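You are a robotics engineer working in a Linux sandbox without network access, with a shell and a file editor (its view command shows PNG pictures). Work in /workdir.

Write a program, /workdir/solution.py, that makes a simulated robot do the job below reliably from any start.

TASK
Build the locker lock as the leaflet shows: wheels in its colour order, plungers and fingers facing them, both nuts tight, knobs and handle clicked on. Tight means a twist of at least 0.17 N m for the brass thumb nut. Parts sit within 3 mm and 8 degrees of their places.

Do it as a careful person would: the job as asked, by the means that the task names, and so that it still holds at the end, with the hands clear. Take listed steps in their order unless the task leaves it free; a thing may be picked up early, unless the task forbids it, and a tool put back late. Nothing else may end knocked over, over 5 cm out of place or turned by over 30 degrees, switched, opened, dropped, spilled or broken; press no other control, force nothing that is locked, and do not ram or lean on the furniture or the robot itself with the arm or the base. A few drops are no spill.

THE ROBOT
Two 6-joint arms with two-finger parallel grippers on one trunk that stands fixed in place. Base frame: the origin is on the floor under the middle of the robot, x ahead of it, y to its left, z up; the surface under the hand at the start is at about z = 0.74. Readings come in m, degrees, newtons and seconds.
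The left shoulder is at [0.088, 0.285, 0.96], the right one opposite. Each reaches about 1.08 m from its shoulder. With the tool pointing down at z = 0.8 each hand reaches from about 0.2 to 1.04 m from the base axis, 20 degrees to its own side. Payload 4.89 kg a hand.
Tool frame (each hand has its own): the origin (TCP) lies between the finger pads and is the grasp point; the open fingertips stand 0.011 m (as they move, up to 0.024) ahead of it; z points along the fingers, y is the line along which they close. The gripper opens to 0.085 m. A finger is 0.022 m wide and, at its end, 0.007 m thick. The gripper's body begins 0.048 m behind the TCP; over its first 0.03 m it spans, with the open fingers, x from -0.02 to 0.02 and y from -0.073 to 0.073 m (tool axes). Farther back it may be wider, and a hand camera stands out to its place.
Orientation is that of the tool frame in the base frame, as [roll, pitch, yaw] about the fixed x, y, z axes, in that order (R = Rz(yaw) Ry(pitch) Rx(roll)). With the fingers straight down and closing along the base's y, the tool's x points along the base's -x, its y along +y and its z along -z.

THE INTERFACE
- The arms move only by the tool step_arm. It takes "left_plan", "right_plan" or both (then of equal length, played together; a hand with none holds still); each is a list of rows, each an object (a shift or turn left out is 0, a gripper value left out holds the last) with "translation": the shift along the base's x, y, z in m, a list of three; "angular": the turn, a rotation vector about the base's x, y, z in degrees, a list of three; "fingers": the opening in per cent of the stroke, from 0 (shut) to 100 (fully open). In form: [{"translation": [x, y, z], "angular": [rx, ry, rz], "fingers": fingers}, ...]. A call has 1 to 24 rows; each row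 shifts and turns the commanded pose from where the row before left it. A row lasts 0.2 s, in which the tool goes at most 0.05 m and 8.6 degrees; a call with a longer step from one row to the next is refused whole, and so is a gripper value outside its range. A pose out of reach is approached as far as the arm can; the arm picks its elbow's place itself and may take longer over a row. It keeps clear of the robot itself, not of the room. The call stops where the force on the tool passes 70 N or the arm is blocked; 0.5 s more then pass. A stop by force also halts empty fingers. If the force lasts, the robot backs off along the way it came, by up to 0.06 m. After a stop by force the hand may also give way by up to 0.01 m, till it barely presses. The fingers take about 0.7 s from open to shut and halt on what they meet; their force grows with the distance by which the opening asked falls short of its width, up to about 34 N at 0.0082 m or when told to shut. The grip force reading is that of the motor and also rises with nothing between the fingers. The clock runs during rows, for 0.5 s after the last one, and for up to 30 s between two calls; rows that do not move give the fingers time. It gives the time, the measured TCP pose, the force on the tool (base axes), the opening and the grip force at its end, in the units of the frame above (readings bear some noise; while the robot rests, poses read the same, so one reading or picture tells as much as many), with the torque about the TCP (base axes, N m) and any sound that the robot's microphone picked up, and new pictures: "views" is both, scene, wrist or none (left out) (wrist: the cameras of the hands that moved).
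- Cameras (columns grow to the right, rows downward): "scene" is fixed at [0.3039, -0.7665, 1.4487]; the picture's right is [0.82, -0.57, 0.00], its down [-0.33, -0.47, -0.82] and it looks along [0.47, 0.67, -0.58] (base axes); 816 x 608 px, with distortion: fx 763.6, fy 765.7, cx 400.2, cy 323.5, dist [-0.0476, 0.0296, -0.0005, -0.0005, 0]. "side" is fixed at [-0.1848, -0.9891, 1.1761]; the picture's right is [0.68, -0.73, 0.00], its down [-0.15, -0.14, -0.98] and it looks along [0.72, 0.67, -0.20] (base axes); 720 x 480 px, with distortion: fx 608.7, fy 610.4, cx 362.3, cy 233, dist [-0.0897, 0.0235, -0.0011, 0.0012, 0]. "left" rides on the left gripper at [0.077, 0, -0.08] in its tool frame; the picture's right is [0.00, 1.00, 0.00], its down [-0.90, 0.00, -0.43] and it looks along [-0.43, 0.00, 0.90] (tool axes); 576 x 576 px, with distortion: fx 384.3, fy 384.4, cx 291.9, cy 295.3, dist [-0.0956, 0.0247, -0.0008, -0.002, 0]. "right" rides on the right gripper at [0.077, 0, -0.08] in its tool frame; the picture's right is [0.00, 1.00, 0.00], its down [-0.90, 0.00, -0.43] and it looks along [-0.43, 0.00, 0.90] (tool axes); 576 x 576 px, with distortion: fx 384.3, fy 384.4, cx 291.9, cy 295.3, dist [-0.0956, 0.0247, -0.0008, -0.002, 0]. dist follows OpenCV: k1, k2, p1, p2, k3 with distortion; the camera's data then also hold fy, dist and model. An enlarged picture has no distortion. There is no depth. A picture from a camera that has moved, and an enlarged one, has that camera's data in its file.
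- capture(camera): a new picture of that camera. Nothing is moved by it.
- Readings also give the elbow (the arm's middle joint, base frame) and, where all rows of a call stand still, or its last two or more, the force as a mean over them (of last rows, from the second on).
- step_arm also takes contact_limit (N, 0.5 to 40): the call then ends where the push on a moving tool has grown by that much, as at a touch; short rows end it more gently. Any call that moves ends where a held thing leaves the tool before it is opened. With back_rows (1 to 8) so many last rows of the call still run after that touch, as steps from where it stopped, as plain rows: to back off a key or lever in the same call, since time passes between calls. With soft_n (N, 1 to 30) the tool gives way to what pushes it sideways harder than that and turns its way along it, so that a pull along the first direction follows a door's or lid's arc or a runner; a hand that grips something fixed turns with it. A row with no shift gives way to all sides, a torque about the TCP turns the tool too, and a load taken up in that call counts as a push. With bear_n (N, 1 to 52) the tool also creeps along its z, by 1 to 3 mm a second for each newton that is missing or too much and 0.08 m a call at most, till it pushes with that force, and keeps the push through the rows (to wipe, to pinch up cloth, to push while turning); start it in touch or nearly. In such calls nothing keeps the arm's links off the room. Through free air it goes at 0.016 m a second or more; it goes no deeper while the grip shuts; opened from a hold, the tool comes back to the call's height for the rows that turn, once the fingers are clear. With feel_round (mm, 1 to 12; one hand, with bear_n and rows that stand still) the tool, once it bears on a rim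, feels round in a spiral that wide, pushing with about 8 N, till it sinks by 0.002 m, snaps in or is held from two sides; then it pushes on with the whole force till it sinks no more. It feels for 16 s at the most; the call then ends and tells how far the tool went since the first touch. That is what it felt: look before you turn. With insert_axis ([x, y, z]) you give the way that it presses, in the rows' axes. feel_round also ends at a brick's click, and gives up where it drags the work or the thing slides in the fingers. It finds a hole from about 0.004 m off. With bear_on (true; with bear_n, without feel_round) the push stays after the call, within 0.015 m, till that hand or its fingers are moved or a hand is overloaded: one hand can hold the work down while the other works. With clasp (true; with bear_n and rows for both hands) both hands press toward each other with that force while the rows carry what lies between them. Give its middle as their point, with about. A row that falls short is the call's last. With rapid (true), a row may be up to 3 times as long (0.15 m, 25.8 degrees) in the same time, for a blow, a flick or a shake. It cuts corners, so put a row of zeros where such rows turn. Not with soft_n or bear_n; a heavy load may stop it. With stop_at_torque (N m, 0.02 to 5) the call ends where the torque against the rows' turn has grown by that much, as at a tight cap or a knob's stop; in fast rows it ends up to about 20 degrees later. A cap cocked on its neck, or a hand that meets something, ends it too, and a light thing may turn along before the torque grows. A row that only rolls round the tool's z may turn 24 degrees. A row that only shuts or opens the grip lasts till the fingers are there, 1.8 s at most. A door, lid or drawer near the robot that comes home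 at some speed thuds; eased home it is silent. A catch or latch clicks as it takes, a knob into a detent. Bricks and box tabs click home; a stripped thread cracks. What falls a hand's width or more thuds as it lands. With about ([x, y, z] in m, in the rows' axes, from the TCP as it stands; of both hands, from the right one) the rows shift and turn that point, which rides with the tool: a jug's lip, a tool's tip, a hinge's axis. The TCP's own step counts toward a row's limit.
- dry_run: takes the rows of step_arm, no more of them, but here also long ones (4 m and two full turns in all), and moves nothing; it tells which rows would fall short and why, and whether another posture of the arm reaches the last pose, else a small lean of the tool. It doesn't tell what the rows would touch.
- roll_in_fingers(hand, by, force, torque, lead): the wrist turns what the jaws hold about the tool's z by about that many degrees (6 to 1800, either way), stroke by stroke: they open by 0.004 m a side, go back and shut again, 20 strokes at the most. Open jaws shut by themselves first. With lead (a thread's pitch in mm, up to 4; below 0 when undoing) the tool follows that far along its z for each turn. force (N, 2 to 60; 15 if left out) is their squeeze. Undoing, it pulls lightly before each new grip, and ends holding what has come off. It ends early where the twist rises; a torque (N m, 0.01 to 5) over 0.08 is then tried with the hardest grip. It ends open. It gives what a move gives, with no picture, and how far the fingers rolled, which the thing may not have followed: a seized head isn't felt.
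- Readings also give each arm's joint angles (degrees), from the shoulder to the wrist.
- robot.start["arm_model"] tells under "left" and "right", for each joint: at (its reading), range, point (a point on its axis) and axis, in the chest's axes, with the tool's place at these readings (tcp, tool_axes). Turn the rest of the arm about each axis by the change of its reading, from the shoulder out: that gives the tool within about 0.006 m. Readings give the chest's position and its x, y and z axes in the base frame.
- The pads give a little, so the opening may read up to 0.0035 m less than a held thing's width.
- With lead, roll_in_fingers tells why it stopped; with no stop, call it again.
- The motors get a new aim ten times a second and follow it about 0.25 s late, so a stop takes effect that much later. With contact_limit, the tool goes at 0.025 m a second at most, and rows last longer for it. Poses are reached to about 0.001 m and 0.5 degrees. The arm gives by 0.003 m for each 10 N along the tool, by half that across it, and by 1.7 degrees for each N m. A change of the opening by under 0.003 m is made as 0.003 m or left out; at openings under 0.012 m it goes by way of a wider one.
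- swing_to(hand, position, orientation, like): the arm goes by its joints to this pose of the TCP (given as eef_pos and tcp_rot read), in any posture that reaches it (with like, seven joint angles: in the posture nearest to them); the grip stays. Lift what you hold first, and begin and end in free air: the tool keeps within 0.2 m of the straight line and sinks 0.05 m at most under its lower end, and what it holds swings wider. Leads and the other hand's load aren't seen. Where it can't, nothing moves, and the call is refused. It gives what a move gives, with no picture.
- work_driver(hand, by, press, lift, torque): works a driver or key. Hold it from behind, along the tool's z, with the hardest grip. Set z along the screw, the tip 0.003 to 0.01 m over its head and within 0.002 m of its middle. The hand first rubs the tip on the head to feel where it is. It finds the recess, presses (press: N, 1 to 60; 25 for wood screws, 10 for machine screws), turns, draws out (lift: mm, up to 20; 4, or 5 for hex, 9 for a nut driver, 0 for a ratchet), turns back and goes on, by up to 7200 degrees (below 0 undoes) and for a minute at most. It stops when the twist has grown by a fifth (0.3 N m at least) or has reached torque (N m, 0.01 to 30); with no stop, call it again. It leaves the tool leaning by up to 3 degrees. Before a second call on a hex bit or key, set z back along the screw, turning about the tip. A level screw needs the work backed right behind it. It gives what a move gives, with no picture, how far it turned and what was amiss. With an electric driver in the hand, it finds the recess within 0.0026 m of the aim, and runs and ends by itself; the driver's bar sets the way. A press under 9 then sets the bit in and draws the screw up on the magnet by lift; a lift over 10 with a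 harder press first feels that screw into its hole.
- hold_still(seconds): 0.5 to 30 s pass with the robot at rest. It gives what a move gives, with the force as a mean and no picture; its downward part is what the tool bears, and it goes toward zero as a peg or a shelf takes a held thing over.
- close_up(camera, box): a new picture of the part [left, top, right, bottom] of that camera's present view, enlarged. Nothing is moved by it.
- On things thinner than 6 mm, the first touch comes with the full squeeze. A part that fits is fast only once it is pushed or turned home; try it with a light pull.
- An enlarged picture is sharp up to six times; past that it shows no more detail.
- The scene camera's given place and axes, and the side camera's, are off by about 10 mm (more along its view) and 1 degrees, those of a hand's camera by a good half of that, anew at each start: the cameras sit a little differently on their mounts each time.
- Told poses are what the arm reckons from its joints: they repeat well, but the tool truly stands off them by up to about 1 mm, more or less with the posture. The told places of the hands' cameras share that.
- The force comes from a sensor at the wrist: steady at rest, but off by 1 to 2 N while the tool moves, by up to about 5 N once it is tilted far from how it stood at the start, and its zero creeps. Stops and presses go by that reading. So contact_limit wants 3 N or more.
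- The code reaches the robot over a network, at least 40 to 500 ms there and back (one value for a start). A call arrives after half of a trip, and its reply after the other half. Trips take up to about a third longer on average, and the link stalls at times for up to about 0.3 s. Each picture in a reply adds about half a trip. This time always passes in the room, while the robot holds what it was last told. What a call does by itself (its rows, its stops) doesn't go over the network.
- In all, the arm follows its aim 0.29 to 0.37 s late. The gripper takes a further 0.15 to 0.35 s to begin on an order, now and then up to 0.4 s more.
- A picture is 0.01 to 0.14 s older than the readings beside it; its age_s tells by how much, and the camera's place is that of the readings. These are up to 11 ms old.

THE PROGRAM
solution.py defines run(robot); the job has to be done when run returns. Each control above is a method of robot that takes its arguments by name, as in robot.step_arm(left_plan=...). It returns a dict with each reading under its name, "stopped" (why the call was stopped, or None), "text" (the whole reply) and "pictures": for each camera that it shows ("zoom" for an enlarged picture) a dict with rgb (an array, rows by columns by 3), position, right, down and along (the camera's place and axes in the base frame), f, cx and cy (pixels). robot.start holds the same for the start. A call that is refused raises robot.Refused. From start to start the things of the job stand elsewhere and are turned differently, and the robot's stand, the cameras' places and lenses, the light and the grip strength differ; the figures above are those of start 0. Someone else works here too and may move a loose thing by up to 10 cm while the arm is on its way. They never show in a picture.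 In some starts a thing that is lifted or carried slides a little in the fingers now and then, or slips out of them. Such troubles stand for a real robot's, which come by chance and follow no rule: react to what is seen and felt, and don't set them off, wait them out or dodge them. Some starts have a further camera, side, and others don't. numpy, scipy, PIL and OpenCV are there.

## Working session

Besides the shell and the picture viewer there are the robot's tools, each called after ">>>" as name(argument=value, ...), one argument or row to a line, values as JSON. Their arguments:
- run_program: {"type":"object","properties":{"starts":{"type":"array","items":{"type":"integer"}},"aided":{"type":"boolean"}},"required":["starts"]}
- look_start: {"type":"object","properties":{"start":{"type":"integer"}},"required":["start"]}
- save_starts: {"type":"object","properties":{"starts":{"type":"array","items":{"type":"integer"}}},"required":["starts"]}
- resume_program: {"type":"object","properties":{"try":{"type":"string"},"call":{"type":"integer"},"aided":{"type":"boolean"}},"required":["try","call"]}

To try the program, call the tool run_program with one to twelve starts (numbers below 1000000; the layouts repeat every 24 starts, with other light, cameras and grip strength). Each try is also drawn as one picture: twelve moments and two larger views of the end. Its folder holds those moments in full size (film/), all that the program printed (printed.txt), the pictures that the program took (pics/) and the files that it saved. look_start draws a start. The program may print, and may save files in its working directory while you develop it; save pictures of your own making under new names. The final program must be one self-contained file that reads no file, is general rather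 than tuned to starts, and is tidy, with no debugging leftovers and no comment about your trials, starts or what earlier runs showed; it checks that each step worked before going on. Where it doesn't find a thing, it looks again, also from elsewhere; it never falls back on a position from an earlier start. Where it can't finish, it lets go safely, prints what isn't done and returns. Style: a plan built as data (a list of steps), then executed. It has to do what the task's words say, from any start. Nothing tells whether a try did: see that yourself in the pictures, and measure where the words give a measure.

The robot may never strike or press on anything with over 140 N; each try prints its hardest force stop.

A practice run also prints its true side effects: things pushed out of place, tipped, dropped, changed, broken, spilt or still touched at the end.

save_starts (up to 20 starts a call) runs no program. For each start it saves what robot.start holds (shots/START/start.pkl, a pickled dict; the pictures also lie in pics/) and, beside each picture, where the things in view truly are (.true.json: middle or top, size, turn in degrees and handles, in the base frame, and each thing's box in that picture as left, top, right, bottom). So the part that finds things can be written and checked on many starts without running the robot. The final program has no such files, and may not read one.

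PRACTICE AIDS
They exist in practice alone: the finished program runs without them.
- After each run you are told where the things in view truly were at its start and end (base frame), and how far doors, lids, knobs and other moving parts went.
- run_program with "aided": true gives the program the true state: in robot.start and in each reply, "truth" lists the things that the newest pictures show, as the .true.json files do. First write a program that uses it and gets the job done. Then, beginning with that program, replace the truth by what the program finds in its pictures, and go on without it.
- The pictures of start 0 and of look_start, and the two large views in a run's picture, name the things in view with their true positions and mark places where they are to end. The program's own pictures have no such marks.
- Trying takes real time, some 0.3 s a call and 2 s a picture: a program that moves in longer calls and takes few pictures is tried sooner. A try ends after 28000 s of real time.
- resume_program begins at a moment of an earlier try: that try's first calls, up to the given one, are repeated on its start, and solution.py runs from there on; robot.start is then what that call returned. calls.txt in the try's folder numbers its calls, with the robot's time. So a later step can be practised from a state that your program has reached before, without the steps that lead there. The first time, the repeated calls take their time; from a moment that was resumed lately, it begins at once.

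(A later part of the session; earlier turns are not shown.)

View /workdir/tmp/m1.png

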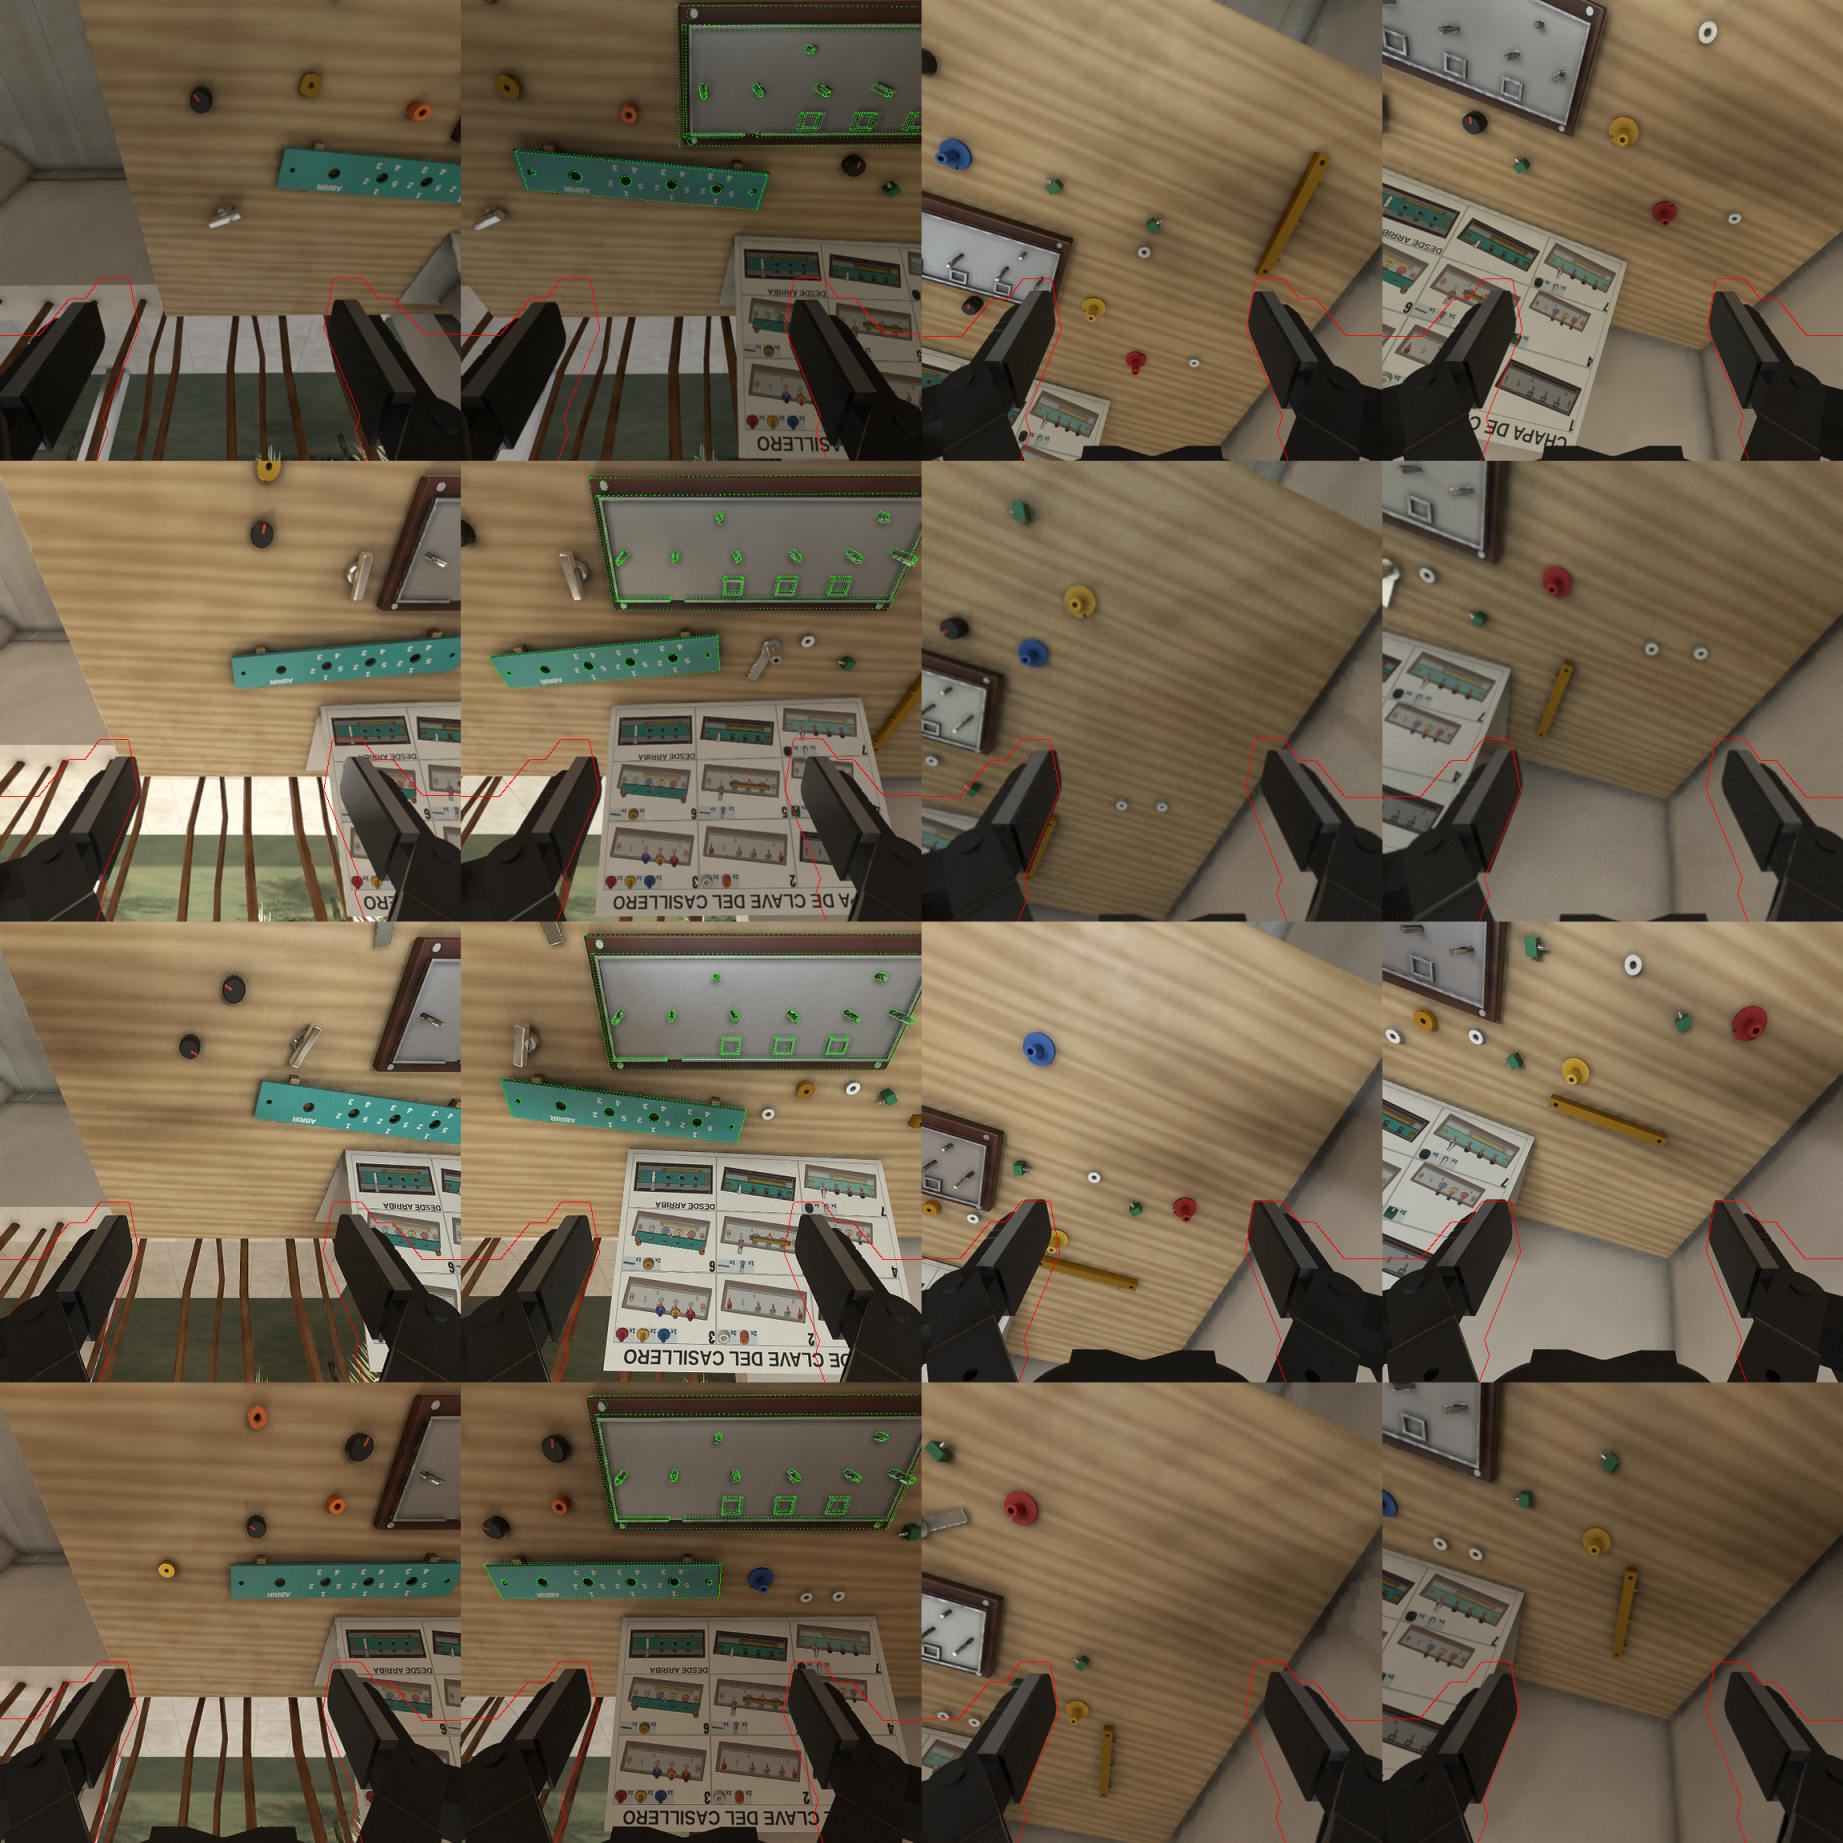

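```bash
cd /workdir && ls -la . src dev runs
```

```text
.:
total 76
drwxr-xr-x 10 agent agent  4096 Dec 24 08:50 .
drwxr-xr-x 22 root  root   4096 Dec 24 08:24 ..
drwxr-xr-x  2 agent agent  4096 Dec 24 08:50 __pycache__
drwxr-xr-x  2 agent agent  4096 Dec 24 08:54 dev
drwxr-xr-x  2 agent agent  4096 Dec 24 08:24 pics
drwxr-xr-x  9 agent agent  4096 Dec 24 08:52 runs
drwxr-xr-x 26 agent agent  4096 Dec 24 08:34 shots
-rw-r--r--  1 agent agent 29143 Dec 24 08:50 solution.py
drwxr-xr-x  2 agent agent  4096 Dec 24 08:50 src
drwxr-xr-x  3 agent agent  4096 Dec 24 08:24 start0
drwxr-xr-x  2 agent agent  4096 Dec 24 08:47 tmp

dev:
total 56
drwxr-xr-x  2 agent agent 4096 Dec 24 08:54 .
drwxr-xr-x 10 agent agent 4096 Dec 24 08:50 ..
-rwxr-xr-x  1 agent agent  274 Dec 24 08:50 build.sh
-rw-r--r--  1 agent agent 2046 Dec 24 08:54 common.py
-rw-r--r--  1 agent agent  910 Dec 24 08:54 d1.py
-rw-r--r--  1 agent agent 2217 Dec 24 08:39 exlib.py
-rw-r--r--  1 agent agent 2154 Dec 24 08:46 g1.py
-rw-r--r--  1 agent agent 2278 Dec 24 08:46 g2.py
-rw-r--r--  1 agent agent 1231 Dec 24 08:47 g3.py
-rw-r--r--  1 agent agent 5056 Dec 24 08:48 g4.py
-rw-r--r--  1 agent agent 3946 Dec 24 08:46 pfit.py
-rw-r--r--  1 agent agent 1721 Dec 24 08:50 rec.py
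-rw-r--r--  1 agent agent  779 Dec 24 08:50 x1.py

runs:
total 36
drwxr-xr-x  9 agent agent 4096 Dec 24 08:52 .
drwxr-xr-x 10 agent agent 4096 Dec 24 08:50 ..
drwxr-xr-x  4 agent agent 4096 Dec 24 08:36 003_start0
drwxr-xr-x  4 agent agent 4096 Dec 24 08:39 004_start24
drwxr-xr-x  4 agent agent 4096 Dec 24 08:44 005_start24
drwxr-xr-x  5 agent agent 4096 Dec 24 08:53 006_start27
drwxr-xr-x  5 agent agent 4096 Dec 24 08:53 006_start33
drwxr-xr-x  5 agent agent 4096 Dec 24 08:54 006_start39
drwxr-xr-x  5 agent agent 4096 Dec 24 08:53 006_start40

src:
total 40
drwxr-xr-x  2 agent agent  4096 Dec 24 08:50 .
drwxr-xr-x 10 agent agent  4096 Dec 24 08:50 ..
-rw-r--r--  1 agent agent  6078 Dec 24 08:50 a_geom.py
-rw-r--r--  1 agent agent  3196 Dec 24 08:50 b_parts.py
-rw-r--r--  1 agent agent 10620 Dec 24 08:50 c_vision.py
-rw-r--r--  1 agent agent  6749 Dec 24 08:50 e_arm.py
```

```bash
cd /workdir && cat src/a_geom.py src/b_parts.py
```

```text
"""Builds the locker lock from its loose parts, with the two hand cameras and the wrist force sensors.

Lengths are in millimetres and angles in degrees; metres appear only where the robot is spoken to.
"""
import itertools
from dataclasses import dataclass, field

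import cv2
import numpy as np
from scipy import ndimage
from scipy.optimize import linear_sum_assignment
from scipy.spatial.transform import Rotation

TABLE_Z = 740.0
UP = np.array([0.0, 0.0, 1.0])


# ---------------------------------------------------------------- poses

def turn(rotvec):
    return cv2.Rodrigues(np.radians(np.asarray(rotvec, float)))[0]


def turn_of(rotation):
    return Rotation.from_matrix(rotation[:3, :3]).as_rotvec(degrees=True)


def pose(position=(0, 0, 0), rotation=None):
    out = np.eye(4)
    out[:3, 3] = position
    if rotation is not None:
        out[:3, :3] = rotation
    return out


def flat(x, y, z, yaw=0.0):
    return pose((x, y, z), turn((0, 0, yaw)))


def inverse(t):
    return pose(-t[:3, :3].T @ t[:3, 3], t[:3, :3].T)


def apply(t, points):
    return np.asarray(points, float) @ t[:3, :3].T + t[:3, 3]


def shifted(t, by):
    return pose(t[:3, 3] + by, t[:3, :3])


def raised(t, by):
    return shifted(t, by * UP)


def nudged(t, x):
    """The pose t, shifted by x[:3] and turned about its own origin by x[3:], both in the outer axes."""
    return pose(t[:3, 3] + x[:3], turn(x[3:6]) @ t[:3, :3])


def yaw_of(t):
    return np.degrees(np.arctan2(t[1, 0] - t[0, 1], t[0, 0] + t[1, 1]))


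def lean_of(t):
    return np.degrees(np.arccos(np.clip(t[2, 2], -1, 1)))


def wrap(angle):
    return (angle + 180.0) % 360.0 - 180.0


def heading(angle):
    return np.array([np.cos(np.radians(angle)), np.sin(np.radians(angle)), 0.0])


def bearing(v):
    return np.degrees(np.arctan2(v[1], v[0]))


def apart(a, b):
    """Level distance between two poses."""
    return np.linalg.norm(a[:2, 3] - b[:2, 3])


# ---------------------------------------------------------------- shapes

def corners(low, high):
    return np.array(list(itertools.product(*zip(low, high))))


def circle(x, y, z, r, step):
    a = np.linspace(0, 2 * np.pi, max(12, int(2 * np.pi * r / step)), endpoint=False)
    c, s = np.cos(a), np.sin(a)
    return np.column_stack([x + r * c, y + r * s, z + 0 * a, -s, c, 0 * a])


def segment(a, b, step):
    a, b = np.asarray(a, float), np.asarray(b, float)
    length = np.linalg.norm(b - a)
    n = max(1, int(min(length, 8 * np.sqrt(length)) / step))
    t = (np.arange(n)[:, None] + 0.5) / n
    return np.hstack([a + t * (b - a), np.tile((b - a) / length, (n, 1))])


class Lathe:
    """A round solid about an upright axis; its profile lists (radius, height) from the foot up."""

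    def __init__(self, profile, x=0.0, y=0.0):
        self.r, self.z = np.array(profile, float).T
        self.x, self.y = x, y
        self.low = np.array([x - self.r.max(), y - self.r.max(), self.z[0]])
        self.high = np.array([x + self.r.max(), y + self.r.max(), self.z[-1]])

    def distance(self, p):
        out = np.hypot(p[..., 0] - self.x, p[..., 1] - self.y) - np.interp(p[..., 2], self.z, self.r)
        return np.maximum(out, np.maximum(self.z[0] - p[..., 2], p[..., 2] - self.z[-1]))

    def edges(self, eye, step):
        out = [circle(self.x, self.y, z, r, step) for r, z in zip(self.r, self.z)]
        away, towards = np.hypot(eye[0] - self.x, eye[1] - self.y), bearing(eye[:2] - (self.x, self.y))
        for r0, r1, z0, z1 in zip(self.r, self.r[1:], self.z, self.z[1:]):
            cos = (r0 + (r1 - r0) * (eye[2] - z0) / (z1 - z0)) / max(away, 1e-6)
            if abs(cos) < 1 and z1 - z0 > 1.5:
                for side in (-1, 1):
                    d = heading(towards + side * np.degrees(np.arccos(cos)))
                    out.append(segment(r0 * d + (self.x, self.y, z0), r1 * d + (self.x, self.y, z1), step))
        return out


class Block:
    """A box along the axes, given by its three spans."""

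    def __init__(self, xs, ys, zs):
        self.low, self.high = np.sort(np.array([xs, ys, zs], float), axis=1).T

    def distance(self, p):
        return np.maximum(self.low - p, p - self.high).max(-1)

    def edges(self, eye, step):
        ends = corners(self.low, self.high)
        return [segment(ends[i], ends[i | bit], step) for i in range(8) for bit in (1, 2, 4) if not i & bit]


class Shape:
    """Solids, with the round holes (x, y, z, radius) and straight lines that show on them."""

    def __init__(self, solids, holes=(), lines=()):
        self.solids, self.holes, self.lines = solids, holes, lines
        self.low = np.min([s.low for s in solids], axis=0)
        self.high = np.max([s.high for s in solids], axis=0)
        self.middle = (self.low + self.high) / 2
        self.radius = np.linalg.norm(self.high - self.low) / 2

    def distance(self, p):
        return np.min([s.distance(p) for s in self.solids], axis=0)

    def edges(self, eye, step):
        """Rows of (point, direction) along every edge, hidden or not."""
        out = [e for s in self.solids for e in s.edges(eye, step)]
        return np.vstack(out + [circle(*h, step) for h in self.holes] + [segment(a, b, step) for a, b in self.lines])

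    def hides(self, points, eye, margin=-0.05):
        """Which of the points lie behind this shape, as seen from the eye."""
        rays = eye - points
        rays /= np.linalg.norm(rays, axis=1, keepdims=True)
        slope = 1 / np.where(np.abs(rays) < 1e-9, 1e-9, rays)
        hidden = np.zeros(len(points), bool)
        for s in self.solids:
            a, b = (s.low - margin - points) * slope, (s.high + margin - points) * slope
            near, far = np.maximum(np.minimum(a, b).max(1), 0), np.maximum(a, b).min(1)
            hit = np.flatnonzero((near < far) & ~hidden)
            if isinstance(s, Lathe) and len(hit):
                along = np.linspace(near[hit], far[hit], 16).T[..., None]
                hit = hit[s.distance(points[hit, None] + along * rays[hit, None]).min(1) < margin]
            hidden[hit] = True
        return hidden


# ---------------------------------------------------------------- the lock and its parts
# Every shape stands on z = 0 and is drawn as it sits in the lock: x along the lock, y towards the sockets.

FLOOR = 22.0
STUDS_X = (-148.0, 148.0)
WHEELS_X = (-98.0, -36.0, 26.0)
CAM_X = 92.0
SOCKETS_Y = 35.0
FENCE_Y = -34.0


def lock_base():
    def pin(x, y, top):
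        return Lathe([(2.95, FLOOR), (2.95, top - 4), (1.8, top)], x, y)

    rim = (FLOOR, 28)
    solids = [Block((-174, 174), (-66, 66), (0, 18)), Block((-168, 168), (-52, 52), (18, FLOOR)),
              Block((-168, 168), (-52, -49), rim), Block((-168, CAM_X - 9), (49, 52), rim),
              Block((CAM_X + 9, 168), (49, 52), rim), *[pin(x, 0, 52) for x in (*WHEELS_X, CAM_X)]]
    for k, stud in zip((-1, 1), STUDS_X):
        solids += [Block((165 * k, 168 * k), (-52, 52), rim), Lathe([(3, FLOOR), (3, 59), (2, 60)], stud),
                   pin(WHEELS_X[1] + 82 * k, FENCE_Y, 38)]
        for x in WHEELS_X:
            solids += [Block((x + 8.7 * k, x + 11.2 * k), (SOCKETS_Y - 9.2, SOCKETS_Y + 9.2), (FLOOR, 27.7)),
                       Block((x - 8.7, x + 8.7), (SOCKETS_Y + 6.7 * k, SOCKETS_Y + 9.2 * k), (FLOOR, 27.7))]
    return Shape(solids, [(160 * i, 60 * j, 19.4, 3.9) for i in (-1, 1) for j in (-1, 1)])


def sleeve(height):
    return Shape([Lathe([(9, 0.3), (9, height - 0.6), (8.4, height)])], [(0, 0, height, 4.55)])


BASE = lock_base()
WHEEL = Shape([Lathe([(19, 0), (19, 4.2)]), Lathe([(7, 4.2), (7, 29.2), (6.2, 30)])], [(0, 0, 30, 3.45)])
SPRING = Shape([Block((-8, 8), (-6, 6), (0, 18)), Block((-1.5, 1.5), (-15, -6), (10.3, 13.3))])
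CAM = Shape([Lathe([(13, 0), (13, 7)]), Lathe([(6.8, 7), (6.8, 39)]), Block((-7.5, 7.5), (10, 61.3), (0, 4.2))],
            [(0, 0, 39, 3.35)])
FENCE = Shape([Block((-92, 92), (-8, 8), (0, 14)), *[Block((x - 2, x + 2), (8, 13.8), (9, 13.8)) for x in (-62, 0, 62)]],
              [(x, 0, 14, 3.5) for x in (-82, 82)])
COVER = Shape([Block((-163, 163), (-28, 28), (0, 6))],
              [(x, 0, 6, 3.45) for x in STUDS_X] + [(x, 0, 6, 7.5) for x in (*WHEELS_X, CAM_X)])
NUT = Shape([Lathe([(11.9, 0), (11.9, 11), (11.3, 11.6)])], [(0, 0, 11.6, 3.35)])
KNOB = Shape([Lathe([(12.8, 0), (12.8, 12), (12.25, 17), (10.5, 20)])])
HANDLE = Shape([Lathe([(11.5, 0), (11.5, 12.5), (10, 15.2)]), Block((-5.3, 5.3), (-24.3, 24.3), (15.6, 28))])


# ---------------------------------------------------------------- the hand's shape, in the tool's frame

STROKE = 85.0
CAMERA_BODY = Block((55, 110), (-22, 22), (-125, -68))
WRIST_BODY = Lathe([(60, -240), (60, -100), (42, -72)])


def fingertip(opening):
    """How far the fingertips stand ahead of the TCP; they swing on links as the hand opens."""
    return np.sqrt(57.5 ** 2 - (opening / 2 - 5.5) ** 2) - 33.0


def hand_shape(opening):
    y, z = opening / 2, fingertip(opening)
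    solids = [Block((-20, 20), (-73, 73), (-110, z - 60))]
    for k in (-1, 1):
        solids += [Block((-11, 11), (k * y, k * (y + 7.5)), (z - 38, z)),
                   Block((-8, 8), (k * (y + 7), k * (y + 16)), (z - 38, z - 9)),
                   Block((-19, 19), (k * y, k * (y + 38)), (z - 60, z - 38))]
    return Shape(solids)
```

```bash
cd /workdir && cat src/c_vision.py src/e_arm.py
```

```text
# ---------------------------------------------------------------- fitting shapes to pictures

EDGE = 0.12  # the contrast, in log brightness, from which an edge counts as clear


def camera_pose(picture):
    axes = np.column_stack([picture["right"], picture["down"], picture["along"]])
    return pose(1000 * np.asarray(picture["position"]), Rotation.from_matrix(axes).as_matrix())


class View:
    """An enlarged picture of a hand camera.

    `told` is the camera's pose as reported, `camera` that with the mount's error taken out.
    """

    def __init__(self, picture, mount=None, on_tool=np.eye(4), opening=85.0):
        self.rgb = np.ascontiguousarray(picture["rgb"][..., :3], np.uint8)
        self.k = np.array([[picture["f"], 0, picture["cx"]], [0, picture["f"], picture["cy"]], [0, 0, 1.0]])
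        self.told = camera_pose(picture)
        self.camera = self.told if mount is None else self.told @ mount
        self.doubt = 7.0 if mount is None else 2.0
        self.tool = self.told @ inverse(on_tool)
        self.hand = hand_shape(opening)
        self._slopes = {}

    def pixels(self, in_camera):
        q = in_camera @ self.k.T
        return q[..., :2] / np.maximum(q[..., 2:], 1.0)

    def project(self, points):
        return self.pixels(apply(inverse(self.camera), points))

    def on_level(self, uv, z):
        """Where the rays of these pixels meet the level z."""
        uv = np.asarray(uv, float)
        rays = np.concatenate([uv, np.ones_like(uv[..., :1])], -1) @ (self.camera[:3, :3] @ np.linalg.inv(self.k)).T
        return self.camera[:3, 3] + rays * (z - self.camera[2, 3]) / np.minimum(rays[..., 2:], -1e-3)

    def scale(self, point):
        """Pixels to the millimetre at a point."""
        return self.k[0, 0] / max(apply(inverse(self.camera), point)[2], 20.0)

    def shows(self, uv, border=3):
        size = np.array(self.rgb.shape[1::-1])
        return ((uv > border) & (uv < size - 1 - border)).all(-1)

    def shadow(self, things, margin):
        """A mask of the pixels that the (shape, pose) pairs may cover, each solid taken as a box."""
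        mask = np.zeros(self.rgb.shape[:2], np.uint8)
        for shape, at in things:
            for s in shape.solids:
                box = apply(inverse(self.camera) @ at, corners(s.low - margin, s.high + margin))
                if box[:, 2].min() > 5:
                    cv2.fillConvexPoly(mask, cv2.convexHull(np.clip(self.pixels(box), -2e4, 2e4).astype(np.int32)), 1)
        return mask

    def open_at(self, uv):
        """Which pixels are in the picture and clear of the hand."""
        return self.shows(uv, 6) & (sample(self.shadow([(self.hand, self.tool)], self.doubt), uv) == 0)

    def screened(self, points, screens, margin=0.8):
        """Which points any of the (shape, pose) pairs keeps from view."""
        hidden = np.zeros(len(points), bool)
        for shape, at in screens:
            back = inverse(at)
            hidden |= shape.hides(apply(back, points), apply(back, self.camera[:3, 3]), margin)
        return hidden

    def colours(self, points):
        return sample(self.rgb, self.project(points)).astype(float)

    def slopes(self, blur):
        """Contrast across columns and across rows, for each colour, at this blur in pixels."""
        if blur not in self._slopes:
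            soft = cv2.GaussianBlur(np.log(self.rgb.astype(np.float32) + 25), (0, 0), blur)
            gain = 2.5 * np.hypot(blur, 0.8) / 8
            self._slopes[blur] = (gain * cv2.Sobel(soft, -1, 1, 0), gain * cv2.Sobel(soft, -1, 0, 1))
        return self._slopes[blur]

    def contrast(self, uv, normals, blur):
        gx, gy = self.slopes(blur)
        return np.linalg.norm(sample(gx, uv) * normals[..., :1] + sample(gy, uv) * normals[..., 1:], axis=-1)

    def outline(self, shape, in_camera, step, screens=(), whole=False):
        """The shape's edge points that are in view: in its own frame, as pixels, and their normals there.

        With whole, those outside the picture or behind the hand are kept.
        """
        eye = inverse(in_camera)[:3, 3]
        edges = shape.edges(eye, step)
        if not whole:
            edges = edges[self.shows(self.pixels(apply(in_camera, edges[:, :3])))]
            screens = [*screens, (self.hand, self.tool)]
        edges = edges[~shape.hides(edges[:, :3], eye)]
        edges = edges[~self.screened(apply(self.camera @ in_camera, edges[:, :3]), screens)]
        uv = self.pixels(apply(in_camera, edges[:, :3]))
        along = self.pixels(apply(in_camera, edges[:, :3] + 0.05 * edges[:, 3:])) - uv
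        return edges[:, :3], uv, along[:, ::-1] * (1, -1) / (np.linalg.norm(along, axis=1, keepdims=True) + 1e-9)

    def support(self, shape, at, screens=(), step=1.0):
        """The share of the shape's outline, from 0 to 1, under which the picture has an edge."""
        _, uv, normals = self.outline(shape, inverse(self.camera) @ at, step, screens)
        if len(uv) < 12:
            return 0.0
        reach = max(1.0, 0.25 * self.scale(apply(at, shape.middle)))
        spots = uv[:, None] + np.linspace(-reach, reach, 5)[:, None] * normals[:, None]
        across = self.contrast(spots, normals[:, None], 1.0)
        along = self.contrast(spots, normals[:, None, ::-1] * (1, -1), 1.0)
        return float(np.clip(((across - 1.5 * along).max(1) - 0.04) / EDGE, 0, 1).mean())


def sample(image, uv):
    spots = np.asarray(uv, np.float32).reshape(-1, 2)
    rows = np.pad(spots, ((0, -len(spots) % 256 + 256), (0, 0))).reshape(-1, 256, 2)
    out = cv2.remap(image, rows, None, cv2.INTER_LINEAR, borderMode=cv2.BORDER_REPLICATE)
    return out.reshape(-1, *image.shape[2:])[:len(spots)].reshape(*np.shape(uv)[:-1], *image.shape[2:])


def nearest_edges(view, uv, normals, reach):
    """For each outline point: how far along its normal the likeliest edge lies, and how clear that is."""
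    blur = 1.0 if reach < 5 else 2.0
    steps = np.linspace(-2 * reach, 2 * reach, 2 * int(3 * reach / blur) + 3)
    c = view.contrast(uv[:, None] + steps[:, None] * normals[:, None], normals[:, None], blur)
    before, here, after = c[:, :-2], c[:, 1:-1], c[:, 2:]
    merit = (here >= before) * (here > after) * here ** 2 / (here ** 2 + EDGE ** 2)
    best = np.arange(len(c)), (merit * np.exp(-0.5 * (steps[1:-1] / reach) ** 2)).argmax(1)
    between = 0.5 * (after - before)[best] / np.maximum((2 * here - before - after)[best], 1e-6)
    return steps[best[1] + 1] + np.clip(between, -1, 1) * (steps[1] - steps[0]), merit[best]


def fit(sights, placed, spread, reaches):
    """Finds the unknowns x that lay outlines on their edges.

    sights: (view, shape, step, screens) each. placed(x): each shape's pose in its view's camera.
    spread: how far each unknown may be from zero. reaches: how far to look for edges, round by round.
    """
    spread = np.asarray(spread, float)
    x, free = np.zeros(len(spread)), np.flatnonzero(spread)
    for reach in reaches:
        poses = placed(x)
        trials = [placed(x + 0.01 * np.eye(len(x))[i]) for i in free]
        parts = []
        for n, (view, shape, step, screens) in enumerate(sights):
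            points, uv, normals = view.outline(shape, poses[n], step, screens)
            if len(points) >= 8:
                pixels = max(1.2, reach * view.k[0, 0] / np.median(apply(poses[n], points)[:, 2]))
                off, clear = nearest_edges(view, uv, normals, pixels)
                moves = [((view.pixels(apply(t[n], points)) - uv) * normals).sum(1) / 0.01 for t in trials]
                parts.append(np.column_stack([clear, np.column_stack([off, *moves]) / pixels]))
        if not parts:
            break
        table = np.vstack(parts)
        clear, off, moves = table[:, 0], table[:, 1], table[:, 2:]
        change = np.zeros(len(free))
        for width in (1.5, 0.8, 0.5, 0.5):
            weighted = moves.T * clear / (1 + ((off - moves @ change) / width) ** 2)
            change = np.linalg.solve(weighted @ moves + np.diag(spread[free] ** -2),
                                     weighted @ off - x[free] * spread[free] ** -2)
        x[free] += change
    return x


def refine(view, shape, at, spread, reaches=(1.0, 0.6, 0.35, 0.2, 0.2), screens=(), step=1.0):
    """The pose near `at` that fits best; spread gives the freedom along and about the base's x, y, z."""
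    back = inverse(view.camera)
    return nudged(at, fit([(view, shape, step, screens)], lambda x: [back @ nudged(at, x)], spread, reaches))


def top_view(view, image, middle, half, cell, z):
    """The image laid on the level z round a point: columns along the base's x, rows along its y."""
    ticks = (np.arange(2 * half + 1) - half) * cell
    points = np.dstack([*np.meshgrid(middle[0] + ticks, middle[1] + ticks), np.full((len(ticks),) * 2, z)])
    uv = view.project(points)
    return sample(image, uv), uv


def search(view, shape, poses, span, cell, screens=()):
    """Slides each of the poses over the level, by up to span, and ranks them as (match, pose)."""
    middle = apply(poses[0], shape.middle)
    soft = cv2.GaussianBlur(np.log(view.rgb.astype(np.float32) + 25), (0, 0), max(0.6, 0.7 * cell * view.scale(middle)))
    outlines = []
    for at in poses:
        _, uv, normals = view.outline(shape, inverse(view.camera) @ at, 1.5 * cell, screens, whole=True)
        spots = view.on_level(uv, middle[2])
        along = view.on_level(uv + normals[:, ::-1] * (1, -1), middle[2]) - spots
        outlines.append((np.rint((spots - middle)[:, :2] / cell).astype(int), 2 * np.arctan2(along[:, 1], along[:, 0])))
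    size = min(max(np.abs(spots).max(initial=1) for spots, _ in outlines), int(3 * shape.radius / cell))
    slide = int(np.ceil(span / cell))
    level, uv = top_view(view, soft, middle, size + slide, cell, middle[2])
    gx, gy = 0.3 * cv2.Sobel(level, -1, 1, 0), 0.3 * cv2.Sobel(level, -1, 0, 1)
    xx, yy, xy = (gx * gx).sum(2), (gy * gy).sum(2), (gx * gy).sum(2)
    grain = np.dstack([yy - xx, -2 * xy]) * (view.open_at(uv) / (xx + yy + EDGE ** 2))[..., None]
    ranked = []
    for at, (spots, angles) in zip(poses, outlines):
        template = np.zeros((2 * size + 1, 2 * size + 1, 2), np.float32)
        columns, rows = (np.clip(spots, -size, size) + size).T
        np.add.at(template, (rows, columns), np.column_stack([np.cos(angles), np.sin(angles)]))
        _, match, _, spot = cv2.minMaxLoc(cv2.matchTemplate(grain.astype(np.float32), template, cv2.TM_CCORR))
        ranked.append((match / max(len(spots), 10), shifted(at, np.r_[(np.array(spot) - slide) * cell, 0])))
    return sorted(ranked, key=lambda item: -item[0])


# ---------------------------------------------------------------- the arms

FULL_STRETCH = 817.0  # upper arm and forearm in line
WRIST_ASIDE = 134.0  # from the arm's plane to the wrist
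WRIST_LINK = 100.0
TOOL_LENGTH = 242.0  # from the wrist to the TCP
DOWN = np.diag([-1.0, 1.0, -1.0])


def tool_axes(yaw, lean=0.0, towards=0.0):
    """Fingers down and the camera looking along yaw, then leaned so that the fingers point towards a bearing."""
    return turn(lean * heading(towards - 90)) @ turn((0, 0, yaw)) @ DOWN


@dataclass
class Posture:
    slack: float  # what is left of the arm's stretch
    roll: float  # the last joint, counter-clockwise seen from behind the tool
    joints: np.ndarray  # the middles of the housings at the elbow and the wrist


class Arm:
    """One arm with its hand and camera."""

    def __init__(self, robot, name):
        self.robot, self.name = robot, name
        self.side = 1 if name == "left" else -1
        self.reply = robot.start
        self.shoulder = 1000 * (np.array(robot.start["arm_model"][name]["point"][0]) + robot.start["chest position"])
        self.lens = {key: value for key, value in robot.start["pictures"][name].items() if key != "rgb"}
        self.on_tool = inverse(self.tool) @ camera_pose(self.lens)
        self.mount = None
        self.wall = None
        self.rest = pose((430, 400 * self.side, 1000), DOWN)

    def reading(self, what):
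        return np.array(self.reply[f"{self.name}_{what}"], float)

    @property
    def tool(self):
        axes = Rotation.from_euler("xyz", self.reading("tcp_rot"), degrees=True).as_matrix()
        return pose(1000 * self.reading("eef_pos"), axes)

    @property
    def opening(self):
        return 1000 * float(self.reading("grip_width"))

    @property
    def force(self):
        return self.reading("ft_force")

    def posture(self, tool):
        wrist = tool[:3, 3] - TOOL_LENGTH * tool[:3, 2] - self.shoulder
        aside = np.degrees(np.arcsin(min(1.0, WRIST_ASIDE / np.hypot(*wrist[:2]))))
        ahead, across = (heading(bearing(wrist) + self.side * aside + a) for a in (0, 90))
        link = np.cross(tool[:3, 2], across)
        link /= np.linalg.norm(link)
        forearm_end = wrist - WRIST_LINK * link + self.side * WRIST_ASIDE * across
        roll = np.degrees(np.arctan2(np.cross(link, tool[:3, 0]) @ tool[:3, 2], -link @ tool[:3, 0]))
        joints = self.shoulder + np.array([0.5 * (forearm_end @ ahead) * ahead, forearm_end, wrist])
        return Posture(FULL_STRETCH - np.linalg.norm(forearm_end), roll, joints)

    def wall_room(self, tool):
        """The gap between the wall and the arm with its hand."""
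        if self.wall is None:
            return np.inf
        back = inverse(self.wall)
        hand = np.vstack([corners(s.low, s.high) for s in (CAMERA_BODY, hand_shape(STROKE))])
        return min(-apply(back, self.posture(tool).joints)[:, 1].max() - 72, -apply(back @ tool, hand)[:, 1].max())

    def reaches(self, tool, slack=3.0):
        posture = self.posture(tool)
        return (posture.slack > slack and abs(posture.roll) < 168 and self.side * tool[1, 3] > -270
                and self.wall_room(tool) > 15)

    def drawn_in(self, tool):
        """The nearest pose with these axes that is in reach and off the wall."""
        for _ in range(3):
            inward = heading(bearing(self.shoulder - tool[:3, 3]))
            tool = shifted(tool, max(0.0, 2.5 - self.posture(tool).slack) * inward)
            if self.wall_room(tool) < 14:
                tool = shifted(tool, (self.wall_room(tool) - 14) * self.wall[:3, 1])
        return tool

    def way(self, start, end, pace):
        """Poses from start to end, one for each row, turning the way that the last joint allows."""
        spin = yaw_of(end[:3, :3] @ start[:3, :3].T)
        spin += 360 * np.round((self.posture(end).roll - self.posture(start).roll - spin) / 360)
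        rest = turn_of(turn((0, 0, -spin)) @ end[:3, :3] @ start[:3, :3].T)
        shift = end[:3, 3] - start[:3, 3]
        count = int(np.ceil(max(np.linalg.norm(shift) / pace, np.linalg.norm(rest + spin * UP) / 8.0, 1e-6)))
        return [self.drawn_in(pose(start[:3, 3] + t * shift, turn(t * spin * UP) @ turn(t * rest) @ start[:3, :3]))
                for t in np.arange(1, count) / count] + [end]

    def play(self, rows, **options):
        """Runs the rows; tells whether they ran to their end."""
        for first in range(0, len(rows), 24):
            self.reply = self.robot.step_arm(**{f"{self.name}_plan": rows[first:first + 24]}, **options)
            if self.reply["stopped"]:
                return False
        return True

    def move(self, *goals, pace=46.0, opening=None, idle=1, **options):
        rows, here = [], self.tool
        for goal in goals:
            for there in self.way(here, goal, pace):
                shift, spin = there[:3, 3] - here[:3, 3], turn_of(there[:3, :3] @ here[:3, :3].T)
                count = int(max(np.linalg.norm(shift) / 49.5, np.linalg.norm(spin) / 8.5)) + 1
                rows += [{"translation": (shift / count / 1000).tolist(), "angular": (spin / count).tolist()}] * count
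                here = there
        if opening is not None:
            rows[len(rows) // 2] = dict(rows[len(rows) // 2], fingers=100 * min(opening / STROKE, 1.0))
        return self.play(rows + [{}] * idle, **options)

    def roll(self, by, **options):
        """Turns the tool about its own z, clockwise seen from behind."""
        count = int(abs(by) / 23) + 1
        return self.play([{"angular": (self.tool[:3, 2] * by / count).tolist()}] * count + [{}], **options)

    def fingers(self, opening):
        return self.play([{"fingers": 100 * float(np.clip(opening / STROKE, 0, 1))}])

    def look(self, points=None):
        """A picture that just holds the points, or the camera's whole view."""
        size = 576
        box = [0, 0, size, size]
        if points is not None:
            camera = self.tool @ self.on_tool @ (np.eye(4) if self.mount is None else self.mount)
            seen = apply(inverse(camera), points)
            rays = np.clip(seen[:, :2] / np.maximum(seen[:, 2:], 10), -1, 1)
            rays *= 1 + self.lens["dist"][0] * (rays ** 2).sum(1, keepdims=True)
            uv = np.clip(self.lens["f"] * rays + (self.lens["cx"], self.lens["cy"]), 0, size)
            half = int(np.clip(np.ptp(uv, axis=0).max() / 2, size / 12, size / 2))
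            u, v = np.clip((uv.min(0) + uv.max(0)) / 2, half, size - half).astype(int).tolist()
            box = [u - half, v - half, u + half, v + half]
        picture = self.robot.close_up(camera=self.name, box=box)["pictures"]["zoom"]
        return View(picture, self.mount, self.on_tool, self.opening)
```

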